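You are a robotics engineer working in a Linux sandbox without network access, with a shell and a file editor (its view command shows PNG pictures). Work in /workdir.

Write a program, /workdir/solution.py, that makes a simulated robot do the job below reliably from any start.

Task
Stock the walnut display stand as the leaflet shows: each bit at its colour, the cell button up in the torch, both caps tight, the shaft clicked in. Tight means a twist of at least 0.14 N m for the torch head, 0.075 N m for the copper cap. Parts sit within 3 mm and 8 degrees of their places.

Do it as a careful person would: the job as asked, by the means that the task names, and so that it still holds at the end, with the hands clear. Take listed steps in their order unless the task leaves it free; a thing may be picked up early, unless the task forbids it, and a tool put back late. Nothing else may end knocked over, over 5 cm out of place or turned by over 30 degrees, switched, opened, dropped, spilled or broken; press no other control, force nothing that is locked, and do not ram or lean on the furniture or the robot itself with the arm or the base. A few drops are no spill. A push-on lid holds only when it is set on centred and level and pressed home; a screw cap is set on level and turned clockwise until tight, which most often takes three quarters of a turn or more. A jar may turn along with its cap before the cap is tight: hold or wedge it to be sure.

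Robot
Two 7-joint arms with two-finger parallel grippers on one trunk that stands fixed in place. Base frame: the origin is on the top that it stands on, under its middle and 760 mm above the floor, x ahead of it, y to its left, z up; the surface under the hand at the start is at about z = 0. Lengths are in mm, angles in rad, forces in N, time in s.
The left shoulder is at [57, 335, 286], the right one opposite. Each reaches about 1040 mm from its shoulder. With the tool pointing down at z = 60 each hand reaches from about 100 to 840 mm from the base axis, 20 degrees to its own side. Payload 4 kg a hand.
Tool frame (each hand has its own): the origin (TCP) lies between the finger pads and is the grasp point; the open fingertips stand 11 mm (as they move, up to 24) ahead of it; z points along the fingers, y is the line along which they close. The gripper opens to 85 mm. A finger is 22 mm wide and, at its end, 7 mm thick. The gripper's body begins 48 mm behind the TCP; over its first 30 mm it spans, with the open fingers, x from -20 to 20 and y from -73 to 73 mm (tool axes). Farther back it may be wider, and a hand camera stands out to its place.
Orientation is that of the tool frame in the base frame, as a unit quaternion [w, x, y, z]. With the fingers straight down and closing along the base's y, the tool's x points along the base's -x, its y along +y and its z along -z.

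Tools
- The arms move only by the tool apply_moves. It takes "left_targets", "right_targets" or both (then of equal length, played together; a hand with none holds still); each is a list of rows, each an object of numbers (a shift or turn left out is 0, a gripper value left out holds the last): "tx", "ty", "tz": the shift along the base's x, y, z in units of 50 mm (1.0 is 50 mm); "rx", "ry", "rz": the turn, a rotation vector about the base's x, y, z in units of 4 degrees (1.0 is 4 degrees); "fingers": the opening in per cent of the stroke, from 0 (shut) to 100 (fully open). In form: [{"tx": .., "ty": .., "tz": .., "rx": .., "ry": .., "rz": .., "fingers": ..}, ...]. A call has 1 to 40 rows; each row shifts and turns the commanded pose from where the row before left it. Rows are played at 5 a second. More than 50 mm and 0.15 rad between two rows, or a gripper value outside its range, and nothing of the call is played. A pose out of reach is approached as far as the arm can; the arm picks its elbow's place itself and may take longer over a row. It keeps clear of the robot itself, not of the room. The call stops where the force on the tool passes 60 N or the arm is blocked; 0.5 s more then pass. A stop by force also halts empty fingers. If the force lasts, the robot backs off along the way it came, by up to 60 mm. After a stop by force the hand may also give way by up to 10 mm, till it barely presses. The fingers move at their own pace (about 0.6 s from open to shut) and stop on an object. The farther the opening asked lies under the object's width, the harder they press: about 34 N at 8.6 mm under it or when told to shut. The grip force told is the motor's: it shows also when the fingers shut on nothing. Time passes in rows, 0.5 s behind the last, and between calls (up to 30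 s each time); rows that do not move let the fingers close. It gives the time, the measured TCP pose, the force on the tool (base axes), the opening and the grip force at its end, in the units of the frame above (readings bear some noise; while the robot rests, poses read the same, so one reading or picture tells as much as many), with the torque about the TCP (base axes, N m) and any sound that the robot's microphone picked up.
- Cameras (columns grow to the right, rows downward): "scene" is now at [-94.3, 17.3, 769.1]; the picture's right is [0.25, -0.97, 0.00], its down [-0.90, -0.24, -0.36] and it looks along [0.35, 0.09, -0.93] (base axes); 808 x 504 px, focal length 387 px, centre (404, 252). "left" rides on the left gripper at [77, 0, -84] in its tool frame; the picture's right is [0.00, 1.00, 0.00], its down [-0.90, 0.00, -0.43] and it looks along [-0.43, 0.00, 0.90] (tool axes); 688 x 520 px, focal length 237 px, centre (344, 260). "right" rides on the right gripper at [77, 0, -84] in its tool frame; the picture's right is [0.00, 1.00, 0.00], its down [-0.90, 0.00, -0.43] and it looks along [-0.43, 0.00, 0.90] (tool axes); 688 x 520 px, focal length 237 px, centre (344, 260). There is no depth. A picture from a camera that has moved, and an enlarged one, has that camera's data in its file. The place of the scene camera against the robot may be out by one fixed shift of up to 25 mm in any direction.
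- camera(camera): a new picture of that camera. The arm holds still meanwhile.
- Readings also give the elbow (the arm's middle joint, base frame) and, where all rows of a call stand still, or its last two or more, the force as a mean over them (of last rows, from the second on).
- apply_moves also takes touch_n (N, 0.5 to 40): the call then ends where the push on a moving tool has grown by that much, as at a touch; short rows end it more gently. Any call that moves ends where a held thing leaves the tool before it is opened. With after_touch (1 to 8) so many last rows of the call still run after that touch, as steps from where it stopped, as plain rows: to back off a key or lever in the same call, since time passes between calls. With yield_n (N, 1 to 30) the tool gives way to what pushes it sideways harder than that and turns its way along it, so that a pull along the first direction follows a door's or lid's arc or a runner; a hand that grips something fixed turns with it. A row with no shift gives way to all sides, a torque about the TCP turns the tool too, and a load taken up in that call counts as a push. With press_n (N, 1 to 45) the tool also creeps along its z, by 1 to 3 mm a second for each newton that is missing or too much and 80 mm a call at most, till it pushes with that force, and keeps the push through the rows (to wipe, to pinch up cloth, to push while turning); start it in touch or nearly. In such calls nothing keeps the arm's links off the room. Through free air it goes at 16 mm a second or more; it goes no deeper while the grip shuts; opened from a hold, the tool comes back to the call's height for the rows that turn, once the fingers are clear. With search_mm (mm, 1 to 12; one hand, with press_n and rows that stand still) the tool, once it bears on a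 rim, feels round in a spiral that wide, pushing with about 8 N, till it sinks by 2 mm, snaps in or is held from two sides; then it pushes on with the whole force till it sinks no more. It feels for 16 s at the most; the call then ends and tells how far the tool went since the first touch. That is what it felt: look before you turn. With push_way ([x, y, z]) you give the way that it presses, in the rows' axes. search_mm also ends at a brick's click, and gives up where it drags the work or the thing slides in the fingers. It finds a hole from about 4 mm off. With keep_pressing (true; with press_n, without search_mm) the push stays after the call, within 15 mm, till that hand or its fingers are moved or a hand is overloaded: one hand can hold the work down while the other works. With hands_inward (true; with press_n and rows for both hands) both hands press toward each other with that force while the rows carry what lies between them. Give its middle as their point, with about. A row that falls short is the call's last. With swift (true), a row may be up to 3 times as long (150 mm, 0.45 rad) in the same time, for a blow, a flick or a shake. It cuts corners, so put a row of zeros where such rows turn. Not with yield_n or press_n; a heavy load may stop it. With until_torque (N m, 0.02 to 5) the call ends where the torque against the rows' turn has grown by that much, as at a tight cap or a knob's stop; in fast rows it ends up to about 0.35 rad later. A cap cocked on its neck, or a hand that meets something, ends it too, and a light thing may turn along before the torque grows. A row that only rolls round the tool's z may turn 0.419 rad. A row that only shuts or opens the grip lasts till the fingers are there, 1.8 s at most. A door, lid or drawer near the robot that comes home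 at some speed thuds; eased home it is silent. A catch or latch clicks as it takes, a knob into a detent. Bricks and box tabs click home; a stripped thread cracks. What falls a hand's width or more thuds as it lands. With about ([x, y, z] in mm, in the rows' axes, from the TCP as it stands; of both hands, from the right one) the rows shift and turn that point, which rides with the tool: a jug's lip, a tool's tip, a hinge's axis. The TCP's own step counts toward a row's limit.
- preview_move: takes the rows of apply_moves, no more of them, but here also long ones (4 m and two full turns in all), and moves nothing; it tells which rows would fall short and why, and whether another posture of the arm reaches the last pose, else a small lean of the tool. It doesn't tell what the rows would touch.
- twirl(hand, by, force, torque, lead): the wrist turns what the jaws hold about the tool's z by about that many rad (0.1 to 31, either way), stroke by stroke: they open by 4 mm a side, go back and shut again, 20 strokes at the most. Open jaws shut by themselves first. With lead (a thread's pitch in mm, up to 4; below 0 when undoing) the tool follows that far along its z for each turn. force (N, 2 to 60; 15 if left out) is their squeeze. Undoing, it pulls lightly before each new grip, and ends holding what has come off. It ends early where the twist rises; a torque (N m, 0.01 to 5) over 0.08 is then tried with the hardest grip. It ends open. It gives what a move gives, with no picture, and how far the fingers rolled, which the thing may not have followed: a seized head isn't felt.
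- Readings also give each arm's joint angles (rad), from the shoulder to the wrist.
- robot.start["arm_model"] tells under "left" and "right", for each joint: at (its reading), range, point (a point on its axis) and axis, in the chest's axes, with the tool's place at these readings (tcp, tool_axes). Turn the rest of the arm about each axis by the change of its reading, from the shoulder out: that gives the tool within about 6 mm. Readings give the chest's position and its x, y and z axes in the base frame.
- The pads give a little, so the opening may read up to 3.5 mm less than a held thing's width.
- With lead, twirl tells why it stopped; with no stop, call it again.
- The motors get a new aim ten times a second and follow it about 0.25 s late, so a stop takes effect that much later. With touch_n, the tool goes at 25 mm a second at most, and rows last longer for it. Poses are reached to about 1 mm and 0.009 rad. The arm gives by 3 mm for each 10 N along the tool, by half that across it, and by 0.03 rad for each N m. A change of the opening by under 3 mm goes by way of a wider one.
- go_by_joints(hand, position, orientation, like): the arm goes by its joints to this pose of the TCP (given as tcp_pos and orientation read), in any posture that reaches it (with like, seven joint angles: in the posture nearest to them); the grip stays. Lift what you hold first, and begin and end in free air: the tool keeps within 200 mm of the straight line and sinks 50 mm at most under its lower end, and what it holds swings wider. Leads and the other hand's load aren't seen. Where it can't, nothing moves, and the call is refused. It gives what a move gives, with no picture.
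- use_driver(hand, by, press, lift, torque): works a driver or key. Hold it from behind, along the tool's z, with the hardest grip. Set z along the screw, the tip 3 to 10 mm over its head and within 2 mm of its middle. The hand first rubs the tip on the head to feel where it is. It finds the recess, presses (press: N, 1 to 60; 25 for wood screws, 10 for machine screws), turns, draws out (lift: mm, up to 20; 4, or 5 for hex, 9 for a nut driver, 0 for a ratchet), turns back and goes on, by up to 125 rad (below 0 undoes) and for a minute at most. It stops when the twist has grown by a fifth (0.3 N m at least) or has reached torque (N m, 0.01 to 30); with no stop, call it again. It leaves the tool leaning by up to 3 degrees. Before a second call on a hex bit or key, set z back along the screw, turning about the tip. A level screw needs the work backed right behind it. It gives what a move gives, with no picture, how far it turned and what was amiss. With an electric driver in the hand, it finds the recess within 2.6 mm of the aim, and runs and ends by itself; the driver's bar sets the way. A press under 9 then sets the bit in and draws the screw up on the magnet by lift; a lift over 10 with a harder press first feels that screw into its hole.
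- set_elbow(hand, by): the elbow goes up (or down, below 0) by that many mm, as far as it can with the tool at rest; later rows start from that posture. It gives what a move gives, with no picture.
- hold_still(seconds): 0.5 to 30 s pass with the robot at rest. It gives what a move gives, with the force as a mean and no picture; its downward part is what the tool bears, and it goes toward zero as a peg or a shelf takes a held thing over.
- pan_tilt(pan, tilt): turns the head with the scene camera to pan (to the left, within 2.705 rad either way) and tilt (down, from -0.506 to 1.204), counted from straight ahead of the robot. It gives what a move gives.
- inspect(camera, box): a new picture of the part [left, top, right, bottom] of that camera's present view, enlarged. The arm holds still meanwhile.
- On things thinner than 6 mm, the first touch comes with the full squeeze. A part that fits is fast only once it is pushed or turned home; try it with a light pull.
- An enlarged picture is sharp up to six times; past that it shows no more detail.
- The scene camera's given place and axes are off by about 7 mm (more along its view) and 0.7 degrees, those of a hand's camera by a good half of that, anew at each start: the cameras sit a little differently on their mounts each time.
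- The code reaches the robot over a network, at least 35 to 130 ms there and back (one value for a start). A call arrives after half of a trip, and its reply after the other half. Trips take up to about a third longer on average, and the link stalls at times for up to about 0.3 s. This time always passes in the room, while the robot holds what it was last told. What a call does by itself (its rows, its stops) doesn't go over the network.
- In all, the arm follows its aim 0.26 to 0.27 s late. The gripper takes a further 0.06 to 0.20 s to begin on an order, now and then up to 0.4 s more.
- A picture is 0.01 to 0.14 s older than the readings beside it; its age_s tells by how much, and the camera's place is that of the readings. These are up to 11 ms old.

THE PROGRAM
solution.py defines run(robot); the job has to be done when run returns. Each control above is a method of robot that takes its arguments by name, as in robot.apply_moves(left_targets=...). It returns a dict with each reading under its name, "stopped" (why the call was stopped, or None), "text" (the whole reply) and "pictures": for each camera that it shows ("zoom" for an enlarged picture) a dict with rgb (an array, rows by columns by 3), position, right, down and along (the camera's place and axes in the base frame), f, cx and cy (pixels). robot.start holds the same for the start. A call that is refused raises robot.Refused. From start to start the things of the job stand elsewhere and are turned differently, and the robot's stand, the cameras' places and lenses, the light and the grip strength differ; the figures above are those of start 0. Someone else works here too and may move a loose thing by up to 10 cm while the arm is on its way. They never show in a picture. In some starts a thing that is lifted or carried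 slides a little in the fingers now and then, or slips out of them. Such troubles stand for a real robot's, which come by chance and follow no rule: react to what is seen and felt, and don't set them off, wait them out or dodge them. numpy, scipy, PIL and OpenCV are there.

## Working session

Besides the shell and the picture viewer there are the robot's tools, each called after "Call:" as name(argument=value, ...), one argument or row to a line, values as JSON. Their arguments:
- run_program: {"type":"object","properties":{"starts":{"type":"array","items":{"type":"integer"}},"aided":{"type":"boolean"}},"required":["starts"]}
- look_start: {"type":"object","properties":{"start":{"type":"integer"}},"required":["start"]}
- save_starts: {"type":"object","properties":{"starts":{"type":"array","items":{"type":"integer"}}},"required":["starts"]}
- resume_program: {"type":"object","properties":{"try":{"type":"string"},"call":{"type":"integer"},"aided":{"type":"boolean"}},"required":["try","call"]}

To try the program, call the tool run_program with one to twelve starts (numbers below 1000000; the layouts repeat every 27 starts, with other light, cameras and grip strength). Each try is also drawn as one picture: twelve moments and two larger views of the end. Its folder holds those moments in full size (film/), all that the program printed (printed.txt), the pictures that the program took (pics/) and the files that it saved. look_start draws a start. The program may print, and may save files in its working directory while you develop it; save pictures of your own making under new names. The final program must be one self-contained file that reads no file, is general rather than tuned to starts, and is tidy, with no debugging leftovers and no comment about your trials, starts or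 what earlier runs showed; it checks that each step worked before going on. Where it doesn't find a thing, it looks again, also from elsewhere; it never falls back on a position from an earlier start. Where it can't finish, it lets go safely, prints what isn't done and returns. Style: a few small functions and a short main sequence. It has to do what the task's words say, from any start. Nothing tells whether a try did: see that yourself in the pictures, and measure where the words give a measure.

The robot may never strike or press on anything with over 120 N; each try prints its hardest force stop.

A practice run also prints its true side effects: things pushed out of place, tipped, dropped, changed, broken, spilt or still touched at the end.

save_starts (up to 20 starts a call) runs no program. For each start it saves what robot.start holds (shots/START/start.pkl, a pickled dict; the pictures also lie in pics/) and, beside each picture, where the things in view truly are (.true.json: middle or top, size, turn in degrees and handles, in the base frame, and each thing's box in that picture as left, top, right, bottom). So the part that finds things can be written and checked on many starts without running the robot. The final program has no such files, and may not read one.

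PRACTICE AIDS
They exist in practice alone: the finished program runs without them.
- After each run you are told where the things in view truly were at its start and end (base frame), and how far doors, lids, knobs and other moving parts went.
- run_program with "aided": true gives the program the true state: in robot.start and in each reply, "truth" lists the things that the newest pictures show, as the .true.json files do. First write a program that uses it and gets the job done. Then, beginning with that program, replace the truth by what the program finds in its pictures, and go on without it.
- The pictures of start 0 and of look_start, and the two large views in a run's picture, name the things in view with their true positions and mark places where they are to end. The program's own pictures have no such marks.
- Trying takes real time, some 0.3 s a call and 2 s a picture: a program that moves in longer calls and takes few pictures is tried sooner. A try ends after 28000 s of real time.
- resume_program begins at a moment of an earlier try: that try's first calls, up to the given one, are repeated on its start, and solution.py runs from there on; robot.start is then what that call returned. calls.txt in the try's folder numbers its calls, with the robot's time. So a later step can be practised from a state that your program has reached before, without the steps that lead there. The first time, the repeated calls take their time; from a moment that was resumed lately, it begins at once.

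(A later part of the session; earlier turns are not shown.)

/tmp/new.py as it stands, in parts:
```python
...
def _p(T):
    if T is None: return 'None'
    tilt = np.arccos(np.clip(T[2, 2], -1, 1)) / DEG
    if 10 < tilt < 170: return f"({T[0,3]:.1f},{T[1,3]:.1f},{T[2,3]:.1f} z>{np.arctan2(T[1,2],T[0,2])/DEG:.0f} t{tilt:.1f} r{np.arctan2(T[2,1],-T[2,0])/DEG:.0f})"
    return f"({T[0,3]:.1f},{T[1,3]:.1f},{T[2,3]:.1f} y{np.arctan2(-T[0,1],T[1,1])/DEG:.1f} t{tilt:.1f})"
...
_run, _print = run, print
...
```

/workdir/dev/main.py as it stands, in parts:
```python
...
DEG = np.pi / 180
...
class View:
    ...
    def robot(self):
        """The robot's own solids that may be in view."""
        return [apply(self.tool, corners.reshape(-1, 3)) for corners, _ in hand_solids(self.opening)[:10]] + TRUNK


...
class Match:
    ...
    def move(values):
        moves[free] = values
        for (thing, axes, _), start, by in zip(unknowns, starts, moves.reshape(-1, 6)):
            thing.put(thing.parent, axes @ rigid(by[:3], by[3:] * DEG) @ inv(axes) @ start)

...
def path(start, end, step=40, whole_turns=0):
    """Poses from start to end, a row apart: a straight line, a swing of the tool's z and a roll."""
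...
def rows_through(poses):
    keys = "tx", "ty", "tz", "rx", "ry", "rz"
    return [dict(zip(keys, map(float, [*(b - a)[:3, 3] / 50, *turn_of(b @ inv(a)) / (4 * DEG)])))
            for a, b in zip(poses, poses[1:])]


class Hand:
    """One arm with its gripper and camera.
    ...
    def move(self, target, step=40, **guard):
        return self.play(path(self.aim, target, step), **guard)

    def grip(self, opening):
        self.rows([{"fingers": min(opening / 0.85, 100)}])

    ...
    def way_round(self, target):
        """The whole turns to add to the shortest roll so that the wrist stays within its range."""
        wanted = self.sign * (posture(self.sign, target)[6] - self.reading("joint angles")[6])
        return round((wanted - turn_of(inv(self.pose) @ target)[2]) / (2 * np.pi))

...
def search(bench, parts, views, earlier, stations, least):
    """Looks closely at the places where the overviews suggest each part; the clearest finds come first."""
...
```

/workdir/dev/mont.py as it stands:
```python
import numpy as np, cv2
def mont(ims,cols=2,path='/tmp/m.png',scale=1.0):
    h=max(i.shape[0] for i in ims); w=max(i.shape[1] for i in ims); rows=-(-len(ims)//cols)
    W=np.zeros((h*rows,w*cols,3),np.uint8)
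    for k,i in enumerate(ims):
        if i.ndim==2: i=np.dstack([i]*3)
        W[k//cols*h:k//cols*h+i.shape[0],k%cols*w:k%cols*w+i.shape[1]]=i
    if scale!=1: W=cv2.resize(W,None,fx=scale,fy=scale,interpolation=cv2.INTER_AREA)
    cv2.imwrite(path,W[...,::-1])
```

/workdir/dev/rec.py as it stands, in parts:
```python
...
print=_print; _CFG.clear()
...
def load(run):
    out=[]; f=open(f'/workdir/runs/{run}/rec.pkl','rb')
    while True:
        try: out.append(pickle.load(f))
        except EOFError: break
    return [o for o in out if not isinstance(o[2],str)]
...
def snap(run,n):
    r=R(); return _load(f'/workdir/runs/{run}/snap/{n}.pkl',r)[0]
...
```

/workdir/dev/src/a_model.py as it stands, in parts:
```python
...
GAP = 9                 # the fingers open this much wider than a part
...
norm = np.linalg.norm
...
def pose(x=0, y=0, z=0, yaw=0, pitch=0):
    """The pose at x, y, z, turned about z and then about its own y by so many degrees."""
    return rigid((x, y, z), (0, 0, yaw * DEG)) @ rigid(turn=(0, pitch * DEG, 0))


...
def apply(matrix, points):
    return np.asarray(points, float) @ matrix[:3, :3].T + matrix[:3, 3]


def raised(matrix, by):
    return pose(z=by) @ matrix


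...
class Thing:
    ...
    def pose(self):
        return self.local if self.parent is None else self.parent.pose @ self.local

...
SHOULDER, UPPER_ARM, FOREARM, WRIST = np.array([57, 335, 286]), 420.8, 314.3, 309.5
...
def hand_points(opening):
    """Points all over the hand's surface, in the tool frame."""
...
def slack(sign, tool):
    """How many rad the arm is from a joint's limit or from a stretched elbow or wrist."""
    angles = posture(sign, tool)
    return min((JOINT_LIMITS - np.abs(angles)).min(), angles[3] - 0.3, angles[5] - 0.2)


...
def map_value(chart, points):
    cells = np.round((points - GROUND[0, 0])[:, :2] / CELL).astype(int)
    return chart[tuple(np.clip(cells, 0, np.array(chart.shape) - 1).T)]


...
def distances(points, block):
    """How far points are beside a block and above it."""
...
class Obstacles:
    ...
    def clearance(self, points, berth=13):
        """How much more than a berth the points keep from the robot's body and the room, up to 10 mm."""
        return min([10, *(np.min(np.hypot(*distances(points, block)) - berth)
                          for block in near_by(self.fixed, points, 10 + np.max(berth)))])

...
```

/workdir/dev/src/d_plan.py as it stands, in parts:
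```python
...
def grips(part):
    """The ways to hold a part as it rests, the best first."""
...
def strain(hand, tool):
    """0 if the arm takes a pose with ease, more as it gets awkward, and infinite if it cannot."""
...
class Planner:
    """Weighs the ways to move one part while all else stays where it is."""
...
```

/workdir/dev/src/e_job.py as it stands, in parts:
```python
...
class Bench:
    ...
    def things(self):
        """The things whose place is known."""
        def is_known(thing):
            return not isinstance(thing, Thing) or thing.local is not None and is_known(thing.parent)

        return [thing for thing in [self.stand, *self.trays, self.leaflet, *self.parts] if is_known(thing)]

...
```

```bash
cd /workdir/dev; grep -n "red bit" ../runs/026_start158/log.txt | cut -c1-200 | head -60
```

```text
309:[250  640.2] support ['red bit'] 0.49 0.0s
315:[250  640.2] match_bits [('red bit', (0, -22), -3), ('orange bit', (42, 16), 16), ('yellow bit', (-42, 16), 45), ('green bit', (-42, -22), 130), ('blue bit', (0, 16), -134), ('white bit', (42, -22
316:[250  640.2] ===== red bit
317:[252  640.2] plan_move red bit left cost 5.0 pick(255.6,222.6,50.5 z>150 t165.0 r180) put(175.5,-125.5,74.5 z>128 t165.0 r180) span 6.3 to bit rail drop 0 1.7s
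320:[255  645.5] support ['red bit'] 0.34 0.0s
321:[255  645.5] refit red bit 0.45 (249.4,226.0,5.0 y-92.1 t0.0) 0.1s
329:[261  656.8] fit_roll fit_load red bit 0.20 moved [ 0.04 -0.25 -0.01] [0.05 0.12 0.01] 0.2s
334:[264  661.2] fit_roll fit_load red bit 0.22 moved [ 0.69 -0.18  0.16] [0.   0.46 0.  ] 0.2s
335:[264  661.2] fit_swing red bit moved [0.75 0.   0.16] 0.0s
340:[267  664.3] fit_roll fit_load red bit 0.30 moved [ 0.6  -0.01  0.13] [-0.15  0.35 -0.04] 0.2s
345:[270  667.1] fit_roll fit_load red bit 0.40 moved [-1.01  0.14  5.93] [-0.35  0.27 -0.08] 0.2s
346:[270  667.1] fit_swing red bit moved [-0.25 -0.   -0.04] 0.0s
351:[273  672.4] insert red bit False off [ 0.15 -0.7  14.06] depth 13 1.2s
356:[276  674.4] fit_roll fit_load red bit 0.35 moved [ 0.2   0.07 -0.02] [-0.09  0.29 -0.02] 0.1s
361:[279  680.3] insert red bit False off [-0.7  -0.27  7.75] depth 13 0.0s
365:[282  684.7] fit_roll fit_load red bit 0.31 moved [ 0.15  0.06 -0.01] [-0.1   0.24 -0.02] 0.2s
370:[285  690.7] insert red bit False off [0.56 0.33 8.38] depth 13.3 0.0s
374:[288  692.7] fit_roll fit_load red bit 0.29 moved [-0.    0.18 -0.03] [-0.11  0.07 -0.02] 0.2s
379:[291  698.5] insert red bit False off [-0.45 -0.02  8.6 ] depth 13.3 0.0s
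384:[295  703.5] PRINT red bit: the red bit could not be put back
385:[295  703.5] --- survey red bit
396:[307  722.3] leads_for red bit [[235, 243, 23], [192, 187, 23]] 10.8s
403:[319  771.5] examine red bit 0.48 sup 0.55 views 3 (252.1,223.4,22.1 z>134 t89.1 r-91) 5.2s
404:[319  771.5] examine red bit 0.37 sup 0.31 views 3 (192.7,215.0,21.9 z>-91 t92.9 r47) 4.3s
405:[319  771.5] settle red bit None (252.1,223.4,22.2 z>134 t90.0 r-90) 0.0s
408:[322  790.3] refit red bit 0.50 (252.3,223.0,22.2 z>134 t90.0 r-90) 0.2s
409:[322  790.3] refit red bit 0.41 (250.8,223.1,22.7 z>134 t90.0 r-60) 0.2s
410:[322  790.3] refit red bit 0.42 (217.3,259.3,22.2 z>-46 t90.0 r-90) 0.2s
411:[322  790.3] refit red bit 0.44 (225.1,254.1,22.7 z>-47 t90.0 r-60) 0.2s
412:[322  790.3] refit_loose red bit 0.50 (252.3,223.0,22.2 z>134 t90.0 r-90) 0.8s
413:[322  790.3] settle red bit None (252.3,223.0,22.2 z>134 t90.0 r-90) 0.0s
415:[325  825.4] plan_move red bit right cost 27.9 pick(234.8,241.3,41.1 y-136.1 t180.0) put(309.8,-35.3,22.1 y-30.0 t180.0) span 49.3 to None drop 0 116.2s
417:[328  830.8] support ['red bit'] 0.34 0.0s
418:[328  830.8] refit red bit 0.62 (251.9,222.8,22.2 z>134 t90.0 r-90) 0.2s
419:[328  830.8] refit red bit 0.30 (252.9,223.7,22.7 z>134 t90.0 r-60) 0.2s
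420:[328  830.8] refit red bit 0.61 (223.3,252.1,22.2 z>-46 t90.0 r-90) 0.2s
421:[328  830.8] refit red bit 0.30 (223.9,252.7,22.7 z>-44 t90.0 r-60) 0.2s
422:[328  830.8] refit_loose red bit 0.62 (251.9,222.8,22.2 z>134 t90.0 r-90) 0.7s
428:[334  844.0] fit_roll fit_load red bit 0.63 moved [ 0.01 -0.06  0.08] [ 0.23 -0.2   0.  ] 0.1s
432:[336  847.6] insert red bit True off [ 0.27 -0.14  0.8 ] depth 0 0.0s
436:[341  856.5] plan_move red bit left cost 13.6 pick(300.5,-51.5,26.0 z>60 t135.0 r-0) put(191.5,-107.5,73.1 z>-142 t135.0 r180) span 7.3 to bit rail drop 0 1.8s
438:[344  860.8] support ['red bit'] 0.50 0.0s
439:[344  860.8] refit red bit 0.55 (322.6,-13.6,3.2 z>-120 t90.0 r-90) 0.2s
440:[344  860.8] refit red bit 0.42 (321.0,-13.8,3.7 z>-120 t90.0 r-60) 0.2s
441:[344  860.8] refit red bit 0.47 (294.4,-63.1,3.2 z>61 t90.0 r-90) 0.2s
442:[344  860.8] refit red bit 0.36 (295.5,-64.1,3.7 z>64 t90.0 r-60) 0.2s
443:[344  860.8] refit_loose red bit 0.55 (322.6,-13.6,3.2 z>-120 t90.0 r-90) 0.9s
451:[350  874.0] fit_roll fit_load red bit 0.34 moved [-6.24  0.45  5.72] [-0.08 -0.01 -0.08] 0.1s
456:[353  880.0] insert red bit True off [ 0.69 -0.05  4.12] depth 13 0.0s
459:[356  883.1] refit red bit 0.32 (175.7,-119.7,29.0 y128.2 t0.0) 0.1s
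461:[358  884.2] refit red bit 0.43 (175.6,-119.8,29.0 y126.6 t0.0) 0.1s
```

```bash
cd /workdir/dev; W=220 ./lg 026_start158 250 296; echo ...; W=220 ./lg 026_start158 341 362; ls ../runs/026_start158/snap ../runs/026_start151/snap | tr '\n' ' '; find ../runs -name rec.pkl | wc -l
```

```text
[250 640.2] slide grey tray 0.55 (273.4,225.1,0.0 y-90.0 t0.0)
[250 640.2] support ['red bit'] 0.49
[250 640.2] support ['orange bit'] 0.43
[250 640.2] support ['yellow bit'] 0.49
[250 640.2] support ['green bit'] 0.42
[250 640.2] support ['blue bit'] 0.43
[250 640.2] support ['white bit'] 0.51
[250 640.2] match_bits [('red bit',(0,-22),-3),('orange bit',(42,16),16),('yellow bit',(-42,16),45),('green bit',(-42,-22),130),('blue bit',(0,16),-134),('white bit',(42,-22),None)]
[250 640.2] ===== red bit
[252 640.2] plan_move red bit left cost 5.0 pick(255.6,222.6,50.5 z>150 t165.0 r180) put(175.5,-125.5,74.5 z>128 t165.0 r180) span 6.3 to bit rail drop 0
[253 645.5] l 11 [255.6,222.0,126.5] F [0.1,0.3,0.1] o 35.7 j7 2.8 
[255 645.5] slide grey tray 0.51 (273.7,224.7,0.0 y-90.0 t0.0)
[255 645.5] support ['red bit'] 0.34
[255 645.5] refit red bit 0.45 (249.4,226.0,5.0 y-92.1 t0.0)
[256 648.6] l 8 {'touch_n': 6} [252.8,222.0,89.4] F [0.1,0.0,0.9] o 15.8 j7 2.7 
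[257 650.8] l 8 {'touch_n': 4} [252.9,223.3,49.3] F [0.5,-0.2,-0.1] o 15.8 j7 2.6 
[258 651.8] l 1 [252.9,223.1,50.5] F [-0.3,0.2,-0.2] o 7.0 j7 2.6 
[259 653.0] l 3 [252.6,223.3,70.2] F [-0.1,-0.9,-0.6] o 7.0 j7 2.6 
[260 656.8] l 15 [175.0,-125.1,119.7] F [0.5,-0.2,0.2] o 7.0 j7 2.4 
[261 656.8] slide stand 0.66 (190.4,-13.6,0.0 y67.9 t0.0)
[261 656.8] refit bit rail 0.62 (195.8,-73.6,26.0 y67.9 t0.0)
[261 656.8] fit_roll fit_load red bit 0.20 moved [ 0.04 -0.25 -0.01] [0.05 0.12 0.01]
[261 656.8] take_aim (176.6,-124.7,73.6 z>128 t165.1 r180)
[262 659.3] l 7 {'touch_n': 5} [176.4,-124.3,89.8] F [-0.3,0.4,0.4] o 7.0 j7 2.4 
[263 661.2] l 13 {'touch_n': 5} [176.6,-124.6,87.3] F [0.2,0.0,1.9] o 7.0 j7 2.4 @ 7: TOUCH
[264 661.2] refit bit rail 0.53 (195.8,-73.8,26.0 y67.9 t0.0)
[264 661.2] fit_roll fit_load red bit 0.22 moved [ 0.69 -0.18 0.16] [0. 0.46 0. ]
[264 661.2] fit_swing red bit moved [0.75 0. 0.16]
[264 661.2] take_aim (176.8,-124.8,73.8 z>128 t167.1 r180)
[265 662.6] l 1 {'touch_n': 5} [177.2,-124.7,89.4] F [0.3,0.1,-0.5] o 7.0 j7 2.4 
[266 664.3] l 12 {'touch_n': 5} [176.8,-124.5,87.5] F [0.6,0.7,0.5] o 7.0 j7 2.4 @ 5: TOUCH
[267 664.3] refit bit rail 0.51 (195.8,-73.7,26.0 y68.0 t0.0)
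[267 664.3] fit_roll fit_load red bit 0.30 moved [ 0.6 -0.01 0.13] [-0.15 0.35 -0.04]
[267 664.3] take_aim (177.1,-124.9,73.8 z>128 t167.4 r-180)
[268 665.5] l 1 {'touch_n': 5} [177.3,-124.9,89.7] F [-0.8,0.8,0.3] o 7.0 j7 2.4 
[269 667.1] l 12 {'touch_n': 5} [177.4,-125.5,87.3] F [-0.8,0.2,1.4] o 7.0 j7 2.4 @ 5: TOUCH
[270 667.1] refit bit rail 0.59 (195.6,-74.0,26.0 y67.9 t0.0)
[270 667.1] fit_roll fit_load red bit 0.40 moved [-1.01 0.14 5.93] [-0.35 0.27 -0.08]
[270 667.1] fit_swing red bit moved [-0.25 -0. -0.04]
[270 667.1] take_aim (177.1,-125.2,79.8 z>130 t167.3 r-178)
[271 668.6] l 2 {'touch_n': 5} [176.9,-124.9,96.1] F [0.1,0.5,-0.9] o 7.0 j7 2.4 
[272 671.0] l 13 {'touch_n': 5} [177.0,-125.4,87.7] F [0.1,0.4,-0.1] o 7.0 j7 2.4 @ 9: TOUCH
[273 672.4] l 5 {'touch_n': 10} [176.8,-125.4,87.7] F [-0.3,0.6,0.5] o 7.0 j7 2.4 @ 4: TOUCH
[273 672.4] insert red bit False off [ 0.15 -0.7 14.06] depth 13
[274 673.2] l 1 [176.8,-124.4,97.7] F [0.5,0.5,0.5] o 7.0 j7 2.4 
[275 674.4] l 3 [177.0,-124.8,125.4] F [-0.4,-0.6,0.0] o 7.0 j7 2.4 
[276 674.4] slide stand 0.66 (190.3,-13.8,0.0 y67.9 t0.0)
[276 674.4] refit bit rail 0.62 (195.8,-74.0,26.0 y67.9 t0.0)
[276 674.4] fit_roll fit_load red bit 0.35 moved [ 0.2 0.07 -0.02] [-0.09 0.29 -0.02]
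[276 674.4] take_aim (177.3,-125.1,79.8 z>130 t167.6 r-177)
[277 676.7] l 6 {'touch_n': 5} [177.0,-125.5,95.4] F [0.1,0.3,-0.8] o 7.0 j7 2.4 
[278 678.9] l 12 {'touch_n': 5} [176.9,-125.6,87.5] F [-0.4,0.1,1.2] o 7.0 j7 2.4 @ 8: TOUCH
[279 680.3] l 5 {'touch_n': 10} [176.6,-125.4,87.5] F [0.2,0.2,0.3] o 7.0 j7 2.4 @ 4: TOUCH
[279 680.3] insert red bit False off [-0.7 -0.27 7.75] depth 13
[280 681.1] l 1 [177.6,-125.8,98.0] F [-0.1,0.1,0.3] o 7.0 j7 2.4 
[281 684.7] l 14 [254.6,225.7,101.3] F [-0.1,0.3,0.0] o 7.0 j7 2.7 
[282 684.7] slide grey tray 0.53 (273.5,224.2,0.0 y-90.0 t0.0)
[282 684.7] fit_roll fit_load red bit 0.31 moved [ 0.15 0.06 -0.01] [-0.1 0.24 -0.02]
[282 684.7] take_aim (253.7,223.6,55.7 z>151 t167.8 r-177)
[283 687.3] l 6 {'touch_n': 5} [254.2,223.5,71.2] F [-1.2,-0.7,0.7] o 7.0 j7 2.6 
[284 689.5] l 12 {'touch_n': 5} [254.2,224.4,64.1] F [-0.3,-1.0,0.4] o 7.0 j7 2.6 @ 8: TOUCH
[285 690.7] l 5 {'touch_n': 10} [254.3,223.9,64.1] F [0.6,0.5,-0.2] o 7.0 j7 2.6 @ 3: TOUCH
[285 690.7] insert red bit False off [0.56 0.33 8.38] depth 13.3
[286 691.5] l 1 [254.4,223.8,74.2] F [0.1,-0.7,0.4] o 7.0 j7 2.6 
[287 692.7] l 3 [253.8,223.9,101.8] F [0.9,0.0,0.2] o 7.0 j7 2.7 
[288 692.7] slide grey tray 0.54 (273.3,224.3,0.0 y-90.0 t0.0)
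[288 692.7] fit_roll fit_load red bit 0.29 moved [-0. 0.18 -0.03] [-0.11 0.07 -0.02]
[288 692.7] take_aim (253.5,223.6,55.7 z>151 t167.8 r-176)
[289 695.3] l 6 {'touch_n': 5} [252.3,223.2,71.7] F [0.2,0.3,-0.3] o 7.0 j7 2.6 
[290 697.4] l 12 {'touch_n': 5} [253.1,223.6,64.3] F [-0.3,0.7,0.8] o 7.0 j7 2.6 @ 7: TOUCH
[291 698.5] l 5 {'touch_n': 10} [253.0,223.6,64.3] F [-0.8,-0.2,0.2] o 7.0 j7 2.6 @ 3: TOUCH
[291 698.5] insert red bit False off [-0.45 -0.02 8.6 ] depth 13.3
[292 699.3] l 1 [252.8,223.4,74.1] F [0.3,1.1,-0.2] o 7.0 j7 2.6 
[293 700.7] l 15 {'touch_n': 4} [253.1,223.3,64.1] F [-0.4,-0.2,1.3] o 7.0 j7 2.6 @ 4: TOUCH
[294 701.9] l 1 [253.1,223.3,64.1] F [0.4,1.2,0.4] o 16.8 j7 2.6 
[295 703.5] l 5 [253.1,223.7,133.8] F [0.3,0.3,0.6] o 16.8 j7 2.8 
[295 703.5] PRINT red bit: the red bit could not be put back
[295 703.5] --- survey red bit
[296 706.4] l 11 [339.5,190.8,390.4] F [-0.3,-0.6,0.5] o 84.9 j7 2.7 
...
[341 856.5] plan_move red bit left cost 13.6 pick(300.5,-51.5,26.0 z>60 t135.0 r-0) put(191.5,-107.5,73.1 z>-142 t135.0 r180) span 7.3 to bit rail drop 0
[342 860.8] l 17 [299.2,-51.4,126.5] F [-0.2,-0.2,-0.4] o 36.4 j7 0.4 
[344 860.8] support ['red bit'] 0.50
[344 860.8] refit red bit 0.55 (322.6,-13.6,3.2 z>-120 t90.0 r-90)
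[344 860.8] refit red bit 0.42 (321.0,-13.8,3.7 z>-120 t90.0 r-60)
[344 860.8] refit red bit 0.47 (294.4,-63.1,3.2 z>61 t90.0 r-90)
[344 860.8] refit red bit 0.36 (295.5,-64.1,3.7 z>64 t90.0 r-60)
[344 860.8] refit_loose red bit 0.55 (322.6,-13.6,3.2 z>-120 t90.0 r-90)
[345 866.0] l 18 {'touch_n': 6} [301.0,-50.5,39.8] F [1.0,-0.1,0.1] o 16.5 j7 0.4 
[346 868.0] l 7 {'touch_n': 2.5} [301.1,-51.7,25.0] F [-1.0,-0.8,0.6] o 16.5 j7 0.4 
[347 869.0] l 1 [301.1,-51.7,25.0] F [0.0,0.4,0.2] o 7.1 j7 0.4 
[348 870.2] l 3 [300.2,-51.4,45.1] F [0.4,-0.4,0.1] o 7.1 j7 0.4 
[349 874.0] l 15 [191.3,-107.4,119.9] F [-0.4,-0.6,0.6] o 7.1 j7 1.5 
[350 874.0] slide stand 0.65 (191.0,-13.1,0.0 y67.9 t0.0)
[350 874.0] refit bit rail 0.47 (197.0,-73.2,26.0 y67.9 t0.0)
[350 874.0] fit_roll fit_load red bit 0.34 moved [-6.24 0.45 5.72] [-0.08 -0.01 -0.08]
[350 874.0] take_aim (192.3,-107.8,81.3 z>-142 t135.0 r-180)
[351 875.9] l 5 {'touch_n': 5} [193.0,-108.6,97.5] F [0.0,-0.2,0.0] o 7.1 j7 1.5 
[352 878.6] l 13 {'touch_n': 5} [192.9,-108.0,85.8] F [-0.8,0.6,0.7] o 7.1 j7 1.5 @ 11: TOUCH
[353 880.0] l 4 {'touch_n': 10} [193.0,-107.9,85.4] F [-0.2,0.2,0.8] o 7.1 j7 1.5 @ 4: TOUCH
[353 880.0] insert red bit True off [ 0.69 -0.05 4.12] depth 13
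[354 881.5] l 1 [193.1,-107.9,85.3] F [-0.9,0.3,-0.5] o 16.6 j7 1.5 
[355 883.1] l 5 [193.5,-108.2,155.6] F [-0.4,-0.6,0.0] o 17.3 j7 1.4 
[356 883.1] refit red bit 0.32 (175.7,-119.7,29.0 y128.2 t0.0)
[357 884.2] l 2 [192.6,-108.2,205.8] F [-0.2,-0.2,0.1] o 17.3 j7 1.4 
[358 884.2] refit red bit 0.43 (175.6,-119.8,29.0 y126.6 t0.0)
[358 884.2] ===== orange bit
[360 884.2] plan_move orange bit left cost 9.1 pick(289.2,172.9,56.8 z>90 t152.0 r0) put(190.7,-95.4,80.8 z>-142 t152.0 r0) span 6.3 to bit rail drop 0
[361 890.8] l 11 [289.1,174.0,126.8] F [-0.8,0.2,-0.2] o 35.1 j7 0.2 
../runs/026_start151/snap: 117.pkl 140.pkl 163.pkl 186.pkl 209.pkl 232.pkl 255.pkl 278.pkl 36.pkl 54.pkl 71.pkl 89.pkl 94.pkl img0.npy img1.npy img2.npy img3.npy img4.npy img5.npy  ../runs/026_start158/snap: 114.pkl 149.pkl 178.pkl 195.pkl 212.pkl 228.pkl 250.pkl 295.pkl 358.pkl 36.pkl 374.pkl 390.pkl 406.pkl 422.pkl 438.pkl 454.pkl 47.pkl 64.pkl 81.pkl 98.pkl img0.npy img1.npy img2.npy img3.npy img4.npy img5.npy 22
```

View /workdir/runs/026_start158/film.png

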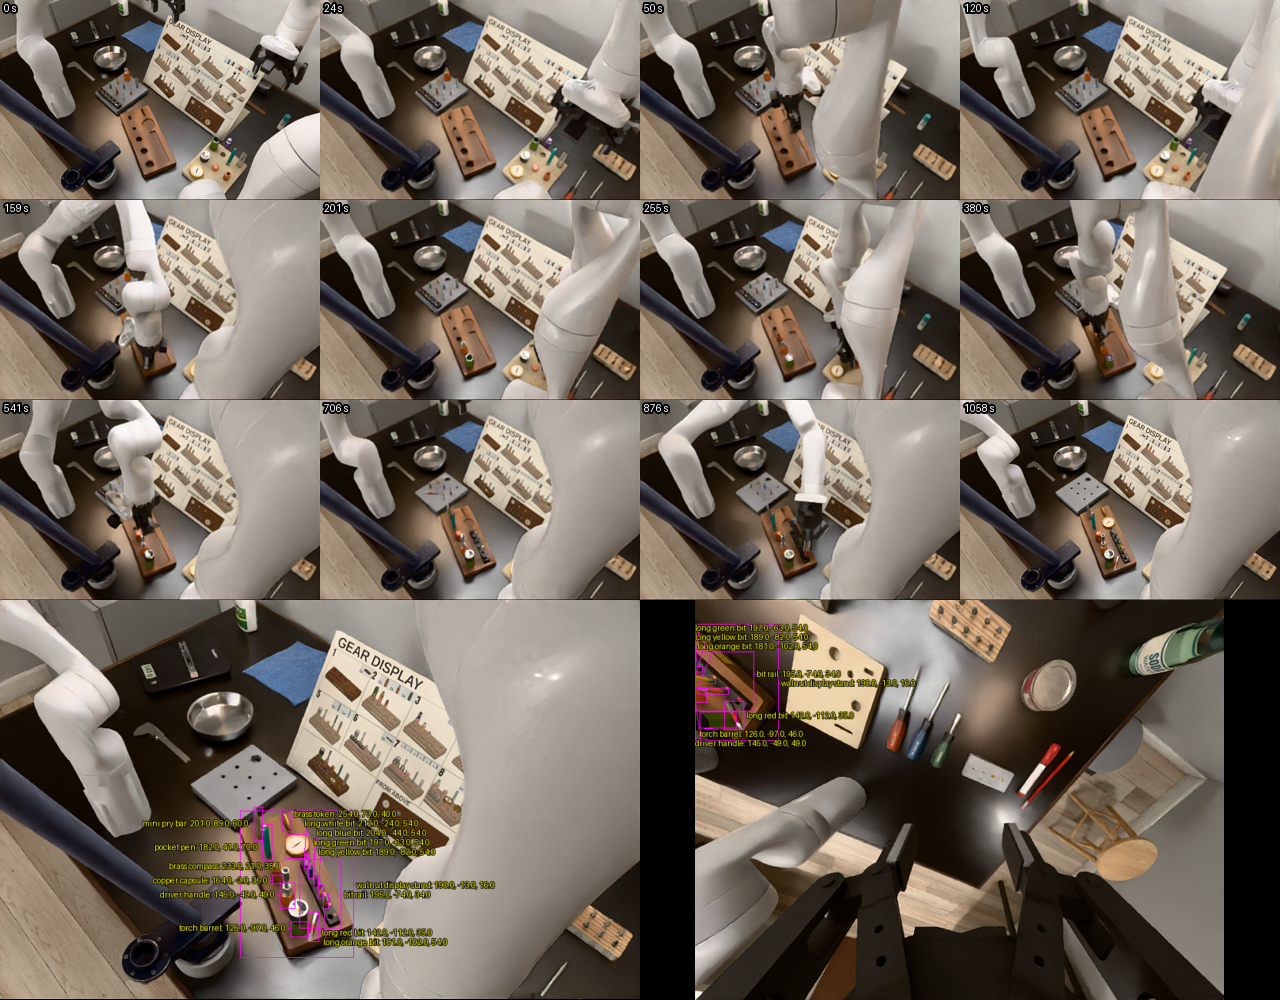

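```bash
cd /workdir/dev; W=330 ./lg 026_start151 86 96; echo; grep -n "token" ../runs/026_start154/log.txt | head -8 | cut -c1-200; cat t46.py t18.py
```

```text
[ 86 206.4] l 3 {'touch_n': 10} [256.4,70.6,64.6] F [-0.5,-0.3,0.9] o 21.0 j7 0.4 @ 3: TOUCH
[ 86 206.4] insert driver handle True off [0.41 0.39 1.98] depth 22
[ 87 207.4] l 1 [256.4,70.6,64.5] F [0.8,0.2,0.4] o 31.1 j7 0.4 
[ 88 209.0] l 5 [255.7,70.2,134.9] F [0.2,-0.2,0.2] o 31.1 j7 0.7 
[ 89 209.0] refit driver handle 0.60 (262.1,72.9,10.0 y147.6 t0.0)
[ 89 209.0] ===== copper capsule
[ 90 225.8] l 16 [288.2,523.6,328.3] F [0.8,0.6,0.6] o 31.1 j7 1.2 
[ 91 225.8] preview right hand would fall short: row 5 (row 5: the arm would meet the robot's body; short by 105.0 mm and 0.017 rad; no clear posture reaches the last pose from here; it does with the tool turned by [-0.105,0.157,0.175] rad about the base axes)
[ 92 225.8] preview right hand would fall short: row 4 (row 4: the arm would meet the robot's body; short by 115.0 mm and 0.0 rad; no clear posture reaches the last pose from here; it does with the tool turned by [-0.07,-0.227,-0.122] rad about the base axes)
[ 93 225.8] preview right hand would fall short: row 3 (row 3: the arm would meet the robot's body; short by 118.0 mm and 0.0 rad; no clear posture reaches the last pose from here; it does with the tool turned by [0.192,0.017,-0.175] rad about the base axes)
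[ 94 225.8] preview right hand would fall short: row 6 (row 6: the arm would meet the robot's body; short by 115.0 mm and 0.017 rad; no clear posture reaches the last pose from here; it does with the tool turned by [0.192,0.017,-0.175] rad about the base axes)
[ 94 225.8] plan_move none
[ 94 225.8] PRINT copper capsule: the copper capsule is where no hand can get at it
[ 94 225.8] --- survey copper capsule
[ 95 242.1] r 19 [336.0,-188.0,388.7] F [0.5,0.6,0.4] o 85.0 j7 2.7 
[ 96 246.6] l 19 [339.8,188.6,389.1] F [-0.2,-0.3,0.2] o 85.2 j7 2.7 
<run_path>.Mishap: the copper capsule is where no hand can get at it
During handling of the above exception,another exception occurred:
RuntimeError: too many mishaps

543:[434 1004.2] ===== token
547:[436 1010.1] PRINT token: the token is where no hand can get at it
548:[436 1010.1] --- survey token
559:[448 1034.3] leads_for token [[161, -344, 23], [281, -240, 34], [287, -371, 20], [154, 102, 25]] 6.7s
566:[465 1076.5] examine token 0.54 sup 0.56 views 2 (158.8,-344.0,22.5 z>1 t89.1 r-0) 1.5s
567:[465 1076.5] examine token 0.36 sup 0.33 views 3 (281.4,-237.7,34.9 z>-89 t110.8 r101) 2.1s
568:[465 1076.5] examine token 0.24 sup 0.24 views 3 (290.9,-359.3,12.7 z>24 t35.4 r175) 2.0s
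569:[465 1076.5] examine token 0.23 sup 0.26 views 3 (152.5,103.4,36.7 z>92 t106.8 r-68) 1.9s
exec(open('t4.py').read().split("if __name__")[0])
b=setup(21); p=b.parts[2]
for q in b.parts[:2]: q.parent,q.local=q.holder,pose(*q.seat)
pl=Planner(b,p); O=pl.obstacles; out=[]
names=[t.name for t in b.things() if t is not p for s in t.solids]
for g in grips(p):
    T=p.pose@g.tool; own=hand_points(round(g.span+GAP)); pts=apply(raised(T,.7),own); core=apply(T,np.outer(range(-180,-330,-14),[0,0,1]))
    G={'table':pts[:,2].min(),'body':O.clearance(pts,np.where(own[:,2]>-20,6,13))}
    for n,bl in zip(names,O.blocks):
        G[n]=min(G.get(n,99),np.hypot(*distances(pts,bl)).min()); G['core '+n]=min(G.get('core '+n,99),np.hypot(*distances(core,bl)).min()-44)
    w=sorted(G.items(),key=lambda x:x[1])[:3]
    st=[round(strain(h,T),1) for h in b.hands]
    if min(st)<np.inf: out.append((-w[0][1],f"{_p(T)} span {g.span:.0f} up {g.up[2]:.0f} strain {st[0]} {st[1]} "+' '.join(f'{k} {v:.1f}' for k,v in w)))
for o in sorted(out)[:16]: _print(o[1])
# planner chain from a snapshot:  t18.py run:snap:part
exec(open('rec.py').read())
def chain(b,p):
    b.failures=[]; b.clutter=np.maximum(b.clutter,132*((GROUND[...,0]>570)|(abs(GROUND[...,1])>560)))
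    for step in range(4):
        t=time.time(); pl=Planner(b,p); goals=pl.seats(); plan=pl.best(goals)
        if plan is None or plan.cost>22: plan=pl.best(goals+pl.detours())
        if plan is None: print(p.name,'NONE'); return False
        print(f'{p.name} {plan.hand.side} cost {plan.cost:.1f} pick{_p(p.pose@plan.grip.tool)} put{_p(plan.goal.pose@plan.grip.tool)} span {plan.grip.span:.1f} to {plan.goal.parent and plan.goal.parent.name} {time.time()-t:.0f}s')
        p.parent,p.local=plan.goal.parent,plan.goal.local
        if p.parent is p.holder: return True
if __name__=='__main__':
  for a in sys.argv[1:]:
    r,n,k=a.split(':'); b=snap(r.replace('s','_start'),int(n)); chain(b,b.parts[int(k)])
```

```bash
cd /workdir/dev; diff <(cat bak/src024/a_*.py) <(cat src/a_*.py); diff <(cat bak/src024/d_*.py) <(cat src/d_*.py); grep -h "plan_move token" ../runs/0{1,2}*/log.txt | awk '{print $5,$6,$7,$8,$9,$10,$11,$12,$13}' | sort -k3 -n -r | head -12; for s in 16 43 70; do grep -H "plan_move copper capsule" ../runs/0*_start$s/log.txt | cut -c1-220; done
```

```text
151a152,156
>     def lookalike(self, flip, roll):
>         """A turn about its middle, end for end and then round its length, by so many degrees."""
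>         length = np.eye(3)[self.size.argmax() if self.faces == 2 else 2]
>         return rigid(self.centre) @ pose(pitch=flip) @ rigid(turn=length * roll * DEG) @ rigid(-self.centre)
> 
298c303,304
<             (35, 80, -46, 46, -140, -170, 14), (-48, 48, -48, 48, -170, -360, 24)]:
---
>             (35, 80, -46, 46, -140, -170, 9), (-42, 42, -42, 42, -170, -250, 22),
>             (-48, 48, -48, 48, -250, -360, 24)]:
409a416
>         core = apply(tool, np.outer(range(-180, -330, -14), [0, 0, 1]))  # a pen would fit between the wrist's points
411c418,419
<             gaps.append(np.hypot(*distances(points[points[:, 2] < block[-1] + horizon], block)).min())
---
>             gaps.append(min(np.hypot(*distances(points[points[:, 2] < block[-1] + horizon], block)).min(),
>                             np.hypot(*distances(core, block)).min() - 38))
63c63
<         holds = [tip_level(corners[:, 2], 9)]
---
>         holds = [tip_level(corners[:, 2], 9), top - 7]
195c195
<             if map_value(room, track).min() > 0 and 130 < track[-1, 0] < 520:
---
>             if map_value(room, track).min() > 0 and 70 < track[-1, 0] < 520:
208c208
<         raise Mishap(f"no hand can get at the {self.part.name}")
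---
>         return self.bench.lose(self.part, "is where no hand can get at it")
left cost 87.7 pick(165.2,-286.0,58.5 z>-90 t165.0 r-180) put(138.8,-112.8,75.5 z>-101
left cost 77.7 pick(165.2,-286.0,58.5 z>-90 t165.0 r-180) put(138.8,-112.8,75.5 z>-101
left cost 67.7 pick(165.2,-286.0,58.5 z>-90 t165.0 r-180) put(138.8,-112.8,75.5 z>-101
left cost 57.7 pick(165.2,-286.0,58.5 z>-90 t165.0 r-180) put(138.8,-112.8,75.5 z>-101
right cost 47.9 pick(158.1,-361.9,51.8 z>91 t124.0 r180) put(198.5,-146.4,69.2 y-82.1
left cost 47.7 pick(165.2,-286.0,58.5 z>-90 t165.0 r-180) put(138.8,-112.8,75.5 z>-101
right cost 39.4 pick(159.8,-360.8,51.8 z>91 t124.0 r180) put(198.5,-146.4,69.2 y-82.1
left cost 37.7 pick(165.2,-286.0,58.5 z>-90 t165.0 r-180) put(138.8,-112.8,75.5 z>-101
left cost 27.7 pick(165.2,-286.0,58.5 z>-90 t165.0 r-180) put(138.8,-112.8,75.5 z>-101
right cost 24.3 pick(165.3,-277.4,57.6 z>-90 t138.0 r-180) put(138.4,-113.7,77.1 z>-101
left cost 17.7 pick(165.2,-286.0,58.5 z>-90 t165.0 r-180) put(138.8,-112.8,75.5 z>-101
right cost 11.1 pick(165.0,-186.6,55.5 z>-90 t165.0 r0) put(213.0,175.0,72.5 z>73
../runs/023_start70/log.txt:[ 95  239.3] plan_move copper capsule right cost 43.7 pick(141.7,-377.9,30.4 z>125 t125.0 r180) put(522.5,-479.3,28.1 z>60 t145.0 r-0) span 17.0 to None drop 0 32.2s
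../runs/023_start70/log.txt:[115  276.1] plan_move copper capsule right cost 12.6 pick(539.9,-449.3,24.8 z>-120 t125.0 r-180) put(258.8,37.2,65.2 z>-92 t145.0 r0) span 17.0 to stand drop 0 0.9s
../runs/023_start70/log.txt:[120  280.7] plan_move copper capsule right cost 12.4 pick(534.4,-442.1,24.8 z>-120 t125.0 r-180) put(258.8,37.2,65.2 z>-92 t145.0 r0) span 17.0 to stand drop 0 0.9s
../runs/023_start70/log.txt:[127  287.7] plan_move copper capsule right cost 12.1 pick(540.1,-445.0,24.8 z>-117 t125.0 r-180) put(258.8,37.2,65.2 z>-92 t145.0 r0) span 17.0 to stand drop 0 1.1s
../runs/023_start70/log.txt:[163  379.2] plan_move copper capsule right cost 22.2 pick(503.5,-499.0,21.9 z>59 t115.0 r180) put(245.9,22.9,65.6 z>-2 t155.0 r0) span 19.6 to stand drop 0 70.8s
../runs/023_start70/log.txt:[193  467.9] plan_move copper capsule right cost 21.8 pick(508.9,-491.6,27.8 z>59 t145.0 r180) put(529.7,-463.3,46.4 z>-120 t125.0 r0) span 19.6 to None drop 0 70.9s
../runs/023_start70/log.txt:[209  490.7] plan_move copper capsule right cost 2.4 pick(523.2,-478.0,53.3 y-89.7 t180.0) put(259.3,22.4,63.3 y27.7 t180.0) span 17.0 to stand drop 0 0.2sgrep: ../runs/0*_start16/log.txt: No such file or directory
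```

```bash
cd /workdir/dev; W=330 ./lg 026_start154 434 437; cat > t48.py <<'E'
# why grips fail:  t48.py run snap part
exec(open('rec.py').read())
b=snap(sys.argv[1].replace('s','_start'),int(sys.argv[2])); p=b.parts[int(sys.argv[3])]; b.failures=[]
pl=Planner(b,p); O=pl.obstacles; out=[]; print(p.name,_p(p.pose))
names=[t.name for t in b.things() if t is not p for s in t.solids]
for g in grips(p):
    T=p.pose@g.tool; own=hand_points(round(g.span+GAP)); pts=apply(raised(T,.7),own); core=apply(T,np.outer(range(-180,-330,-14),[0,0,1]))
    G={'table':pts[:,2].min(),'body':O.clearance(pts,np.where(own[:,2]>-20,6,13))}
    for n,bl in zip(names,O.blocks):
        G[n]=min(G.get(n,99),np.hypot(*distances(pts,bl)).min()); G['core '+n]=min(G.get('core '+n,99),np.hypot(*distances(core,bl)).min()-38)
    w=sorted(G.items(),key=lambda x:x[1])[:3]
    st=[round(strain(h,T),1) for h in b.hands]; wr=[round(norm((apply(T,[0,0,-WRIST])-SHOULDER*[1,-h.sign,1])[:2])) for h in b.hands]
    out.append((-w[0][1],f"{_p(T)} span {g.span:.0f} up {g.up[2]:.0f} strain {st[0]} {st[1]} slack {slack(-1,T):.2f} {slack(1,T):.2f} "+' '.join(f'{k} {v:.1f}' for k,v in w)+f' buried {np.count_nonzero(map_value(O.clutter,pts)>pts[:,2])}'))
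for o in sorted(out)[:int(sys.argv[4]) if len(sys.argv)>4 else 16]: _print(o[1])
E
timeout 250 python3 t48.py 026s154 434 17 2>&1 | head -20; timeout 250 python3 t48.py 026s151 89 2 26 2>&1 | head -30
```

```text
[434 1004.2] refit compass 0.52 (193.9,-107.9,26.0 y-82.2 t0.0)
[434 1004.2] ===== token
[435 1010.1] l 18 [292.4,518.1,330.4] F [0.7,0.4,-0.6] o 54.1 j7 1.2 
[436 1010.1] preview right hand would fall short: row 3,4 (row 3: the arm would meet the robot's body; short by 8.0 mm and 0.035 rad; no clear posture reaches the last pose from here; it does with the tool turned by [0.0,0.297,0.436] rad about the base axes)
[436 1010.1] plan_move none
[436 1010.1] PRINT token: the token is where no hand can get at it
[436 1010.1] --- survey token
[437 1015.6] r 19 [338.9,-188.9,391.3] F [0.9,-0.3,0.4] o 85.1 j7 2.7 
<run_path>.Mishap: the token is where no hand can get at it
During handling of the above exception,another exception occurred:
RuntimeError: too many mishaps
token (158.6,-344.0,23.0 z>2 t90.0 r0)
(161.1,-361.1,51.8 z>92 t124.0 r180) span 4 up 0 strain 1.7 inf slack 0.21 -0.44 body 10.0 beige tray 10.8 table 29.8 buried 163
(161.1,-361.9,54.8 z>92 t124.0 r180) span 4 up 0 strain 1.7 inf slack 0.21 -0.44 body 10.0 beige tray 13.8 table 32.8 buried 162
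(161.0,-358.4,57.6 z>92 t138.0 r180) span 4 up 0 strain inf inf slack 0.04 -0.30 body 5.8 beige tray 13.8 table 32.8 buried 56
(161.0,-358.4,57.6 z>92 t138.0 r-0) span 4 up 0 strain inf inf slack 0.04 -0.30 body 5.8 beige tray 13.8 table 32.8 buried 56
(161.0,-357.8,54.6 z>92 t138.0 r-0) span 4 up 0 strain inf inf slack 0.04 -0.30 body 5.3 beige tray 10.8 table 29.8 buried 55
(161.0,-357.8,54.6 z>92 t138.0 r180) span 4 up 0 strain inf inf slack 0.04 -0.30 body 5.3 beige tray 10.8 table 29.8 buried 54
(160.1,-326.0,54.8 z>-88 t124.0 r-180) span 4 up 0 strain 2.8 inf slack 0.14 -0.08 body -3.3 beige tray 13.8 table 32.8 buried 0
(160.1,-326.8,51.8 z>-88 t124.0 r-180) span 4 up 0 strain 2.8 inf slack 0.14 -0.08 body -3.8 beige tray 10.8 table 29.8 buried 0
(160.9,-354.1,58.8 z>92 t152.0 r-0) span 4 up 0 strain inf inf slack -0.14 -0.30 body -7.3 beige tray 13.8 table 32.8 buried 1
(160.9,-354.1,58.8 z>92 t152.0 r180) span 4 up 0 strain inf inf slack -0.14 -0.30 body -7.3 beige tray 13.8 table 32.8 buried 1
(160.9,-353.6,55.8 z>92 t152.0 r-0) span 4 up 0 strain inf inf slack -0.14 -0.30 body -7.6 beige tray 10.8 table 29.8 buried 1
(160.9,-353.6,55.8 z>92 t152.0 r180) span 4 up 0 strain inf inf slack -0.14 -0.30 body -7.6 beige tray 10.8 table 29.8 buried 1
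(160.2,-329.5,57.6 z>-88 t138.0 r-180) span 4 up 0 strain inf inf slack -0.03 0.07 body -13.0 beige tray 13.8 table 32.8 buried 17
(160.2,-329.5,57.6 z>-88 t138.0 r0) span 4 up 0 strain inf inf slack -0.03 0.07 body -13.0 beige tray 13.8 stand 19.8 buried 17
(160.2,-330.1,54.6 z>-88 t138.0 r-180) span 4 up 0 strain inf inf slack -0.03 0.07 body -13.0 beige tray 10.8 table 29.8 buried 20
(160.2,-330.1,54.6 z>-88 t138.0 r0) span 4 up 0 strain inf inf slack -0.03 0.07 body -13.0 beige tray 10.8 stand 17.1 buried 20
copper capsule (130.9,-363.8,0.0 y5.6 t0.0)
(147.0,-362.2,51.7 z>-174 t124.0 r180) span 17 up 1 strain 0.9 inf slack 0.29 -0.30 body 5.8 table 29.9 pry bar 46.1 buried 431
(140.3,-377.0,51.7 z>126 t124.0 r180) span 17 up 1 strain 0.5 inf slack 0.32 -0.36 body 4.8 table 29.9 beige tray 73.5 buried 171
(145.9,-362.3,47.7 z>-174 t124.0 r180) span 17 up 1 strain 0.8 inf slack 0.29 -0.30 body 4.7 table 25.9 pry bar 45.3 buried 469
(143.9,-362.5,54.4 z>-174 t138.0 r-0) span 17 up 1 strain 2.6 inf slack 0.16 -0.30 body 4.5 table 30.0 pry bar 39.2 buried 247
(140.0,-362.9,55.6 z>-174 t152.0 r-0) span 17 up 1 strain inf inf slack -0.04 0.08 body 3.9 table 30.1 pry bar 56.7 buried 66
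(139.7,-376.1,47.7 z>126 t124.0 r180) span 17 up 1 strain 0.5 inf slack 0.32 -0.35 body 3.7 table 25.9 beige tray 71.1 buried 175
(143.0,-362.6,50.4 z>-174 t138.0 r-0) span 17 up 1 strain 2.6 inf slack 0.16 -0.30 body 3.6 table 26.0 pry bar 39.3 buried 272
(138.5,-374.4,54.4 z>126 t138.0 r-0) span 17 up 1 strain 2.7 inf slack 0.15 -0.30 body 3.5 table 30.0 beige tray 71.2 buried 187
(139.4,-363.0,51.6 z>-174 t152.0 r-0) span 17 up 1 strain inf inf slack -0.04 0.09 body 3.3 table 26.1 pry bar 54.3 buried 96
(136.2,-371.3,55.6 z>126 t152.0 r-0) span 17 up 1 strain inf inf slack -0.05 -0.30 body 2.9 table 30.1 beige tray 69.2 buried 97
(138.0,-373.7,50.4 z>126 t138.0 r-0) span 17 up 1 strain 2.8 inf slack 0.15 -0.30 body 2.7 table 26.0 beige tray 69.1 buried 190
(143.9,-362.5,54.4 z>-174 t138.0 r180) span 17 up 1 strain 2.6 inf slack 0.16 -0.30 body 2.5 table 30.0 beige tray 59.2 buried 259
(135.9,-370.7,51.6 z>126 t152.0 r-0) span 17 up 1 strain inf inf slack -0.05 -0.30 body 2.3 table 26.1 beige tray 67.6 buried 107
(138.5,-374.4,54.4 z>126 t138.0 r180) span 17 up 1 strain 2.7 inf slack 0.15 -0.30 body 1.9 table 30.0 beige tray 71.2 buried 159
(143.0,-362.6,50.4 z>-174 t138.0 r180) span 17 up 1 strain 2.6 inf slack 0.16 -0.30 body 1.7 table 26.0 beige tray 56.5 buried 288
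(138.0,-373.7,50.4 z>126 t138.0 r180) span 17 up 1 strain 2.8 inf slack 0.15 -0.30 body 1.1 table 26.0 beige tray 69.1 buried 162
(114.8,-365.4,51.7 z>6 t124.0 r-180) span 17 up 1 strain inf inf slack -0.10 -0.30 body -13.0 table 29.9 beige tray 66.7 buried 1496
(115.9,-365.3,47.7 z>6 t124.0 r-180) span 17 up 1 strain inf inf slack -0.09 -0.30 body -13.0 table 25.9 beige tray 65.3 buried 1511
(117.9,-365.1,54.4 z>6 t138.0 r-180) span 17 up 1 strain inf inf slack -0.31 -0.23 body -13.0 table 30.0 beige tray 67.0 buried 1144
(117.9,-365.1,54.4 z>6 t138.0 r0) span 17 up 1 strain inf inf slack -0.31 -0.23 body -13.0 table 30.0 beige tray 67.0 buried 1334
(118.8,-365.0,50.4 z>6 t138.0 r-180) span 17 up 1 strain inf inf slack -0.31 -0.21 body -13.0 table 26.0 beige tray 65.5 buried 1155
(118.8,-365.0,50.4 z>6 t138.0 r0) span 17 up 1 strain inf inf slack -0.31 -0.21 body -13.0 table 26.0 beige tray 65.5 buried 1371
(121.5,-350.6,51.7 z>-54 t124.0 r-180) span 17 up 1 strain inf 5.3 slack -0.08 0.55 body -13.0 table 29.9 token 40.8 buried 1117
(121.8,-364.7,55.6 z>6 t152.0 r-180) span 17 up 1 strain inf inf slack -0.61 0.12 body -13.0 table 30.1 beige tray 66.2 buried 700
(121.8,-364.7,55.6 z>6 t152.0 r0) span 17 up 1 strain inf inf slack -0.61 0.12 body -13.0 table 30.1 beige tray 66.2 buried 782
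(122.1,-351.5,47.7 z>-54 t124.0 r-180) span 17 up 1 strain inf 5.4 slack -0.08 0.55 body -13.0 table 25.9 token 38.1 buried 1128
```

```bash
cd /workdir/dev; cat > x_prev.py <<'E'

import re
def run(robot):
    robot.start = dict(robot.start); import pickle
    robot.start['pictures'] = pickle.load(open('/workdir/shots/0/start.pkl', 'rb'))['pictures']
    h = Hand(robot, 'right'); l = Hand(robot, 'left'); l.move(l.parking)
    out = open('log.txt', 'w')
    def T(x, y, z, az, t, r): return pose(x, y, z, az, t) @ pose(yaw=r)
    def short(text):
        m = re.search(r'row (\d+): ([^;]*); short by ([\d.]+)', text)
        return 'ok' if not m else f"r{m[1]} {m[2][-10:]} {m[3]}" + (' ALT' if 'another' in text else '')
    def prev(poses, o=None):
        rows = rows_through([h.aim, *poses])
        if o is not None: rows[0]['fingers'] = o / .85
        return robot.preview_move(right_targets=rows)['text']
    cases = [T(161.1,-361.1,51.8,92,124,180), T(147,-362.2,51.7,-174,124,180), T(140.3,-377,51.7,126,124,180), T(143.9,-362.5,54.4,-174,138,0)]
    for real in 85, 34, 26, 13, 0:
        h.grip(real)
        for k, t in enumerate(cases):
            poses = path(h.aim, raised(t, 120), whole_turns=h.way_round(t))[::-4][::-1]
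            print('real', real, 'case', k, [short(prev([*poses, t], o)) for o in (None, 85, 26, 13)], file=out, flush=True)
    # boundary: radial approaches toward the base's axis
    for real in 13, 26, 60:
        h.grip(real)
        for phi, az, t, r, z in [(-20, 160, 124, 180, 52), (-20, 160, 124, 0, 52), (-20, 160, 110, 180, 52), (-20, 160, 138, 0, 52), (-20, 126, 124, 180, 52), (-20, -174, 124, 180, 52),
                                 (-60, 120, 124, 180, 52), (20, 200, 124, 180, 52), (55, 200, 130, 180, 27), (-15, 92, 124, 180, 52), (-15, 92, 110, 180, 52), (-20, 160, 124, 180, 130), (-20, 160, 124, 180, 200), (-15, 92, 124, 180, 130), (-15, 92, 124, 180, 190)]:
            at = lambda d: T(57 + d * np.cos(phi * DEG), -335 + d * np.sin(phi * DEG), z, az, t, r)
            poses = path(h.aim, at(170), whole_turns=h.way_round(at(170)))[::-4][::-1]
            ds = np.arange(140, 60, -2.5)
            text = prev([*poses, *map(at, ds)])
            m = re.search(r'row (\d+): ([^;]*); short by ([\d.]+)', text)
            k = int(m[1]) - 1 - len(poses) if m else None
            d = ds[k] + float(m[3]) if m and k >= 0 else -1
            own = hand_points(real); pts = apply(at(d), own); rad = norm(pts[:, :2] - [57, -335], axis=1)
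            print('open', real, (phi, az, t, r, z), 'limit', d, short(text), 'nearest', round(rad.min(), 1), own[rad.argmin()].round(), file=out, flush=True)
E
cat main.py x_prev.py > ../solution.py; head -5 ../runs/026_start151/calls.txt
```

```text
1 2.0 s apply_moves
2 3.0 s apply_moves
3 3.0 s inspect
4 3.1 s inspect
5 5.6 s apply_moves
```

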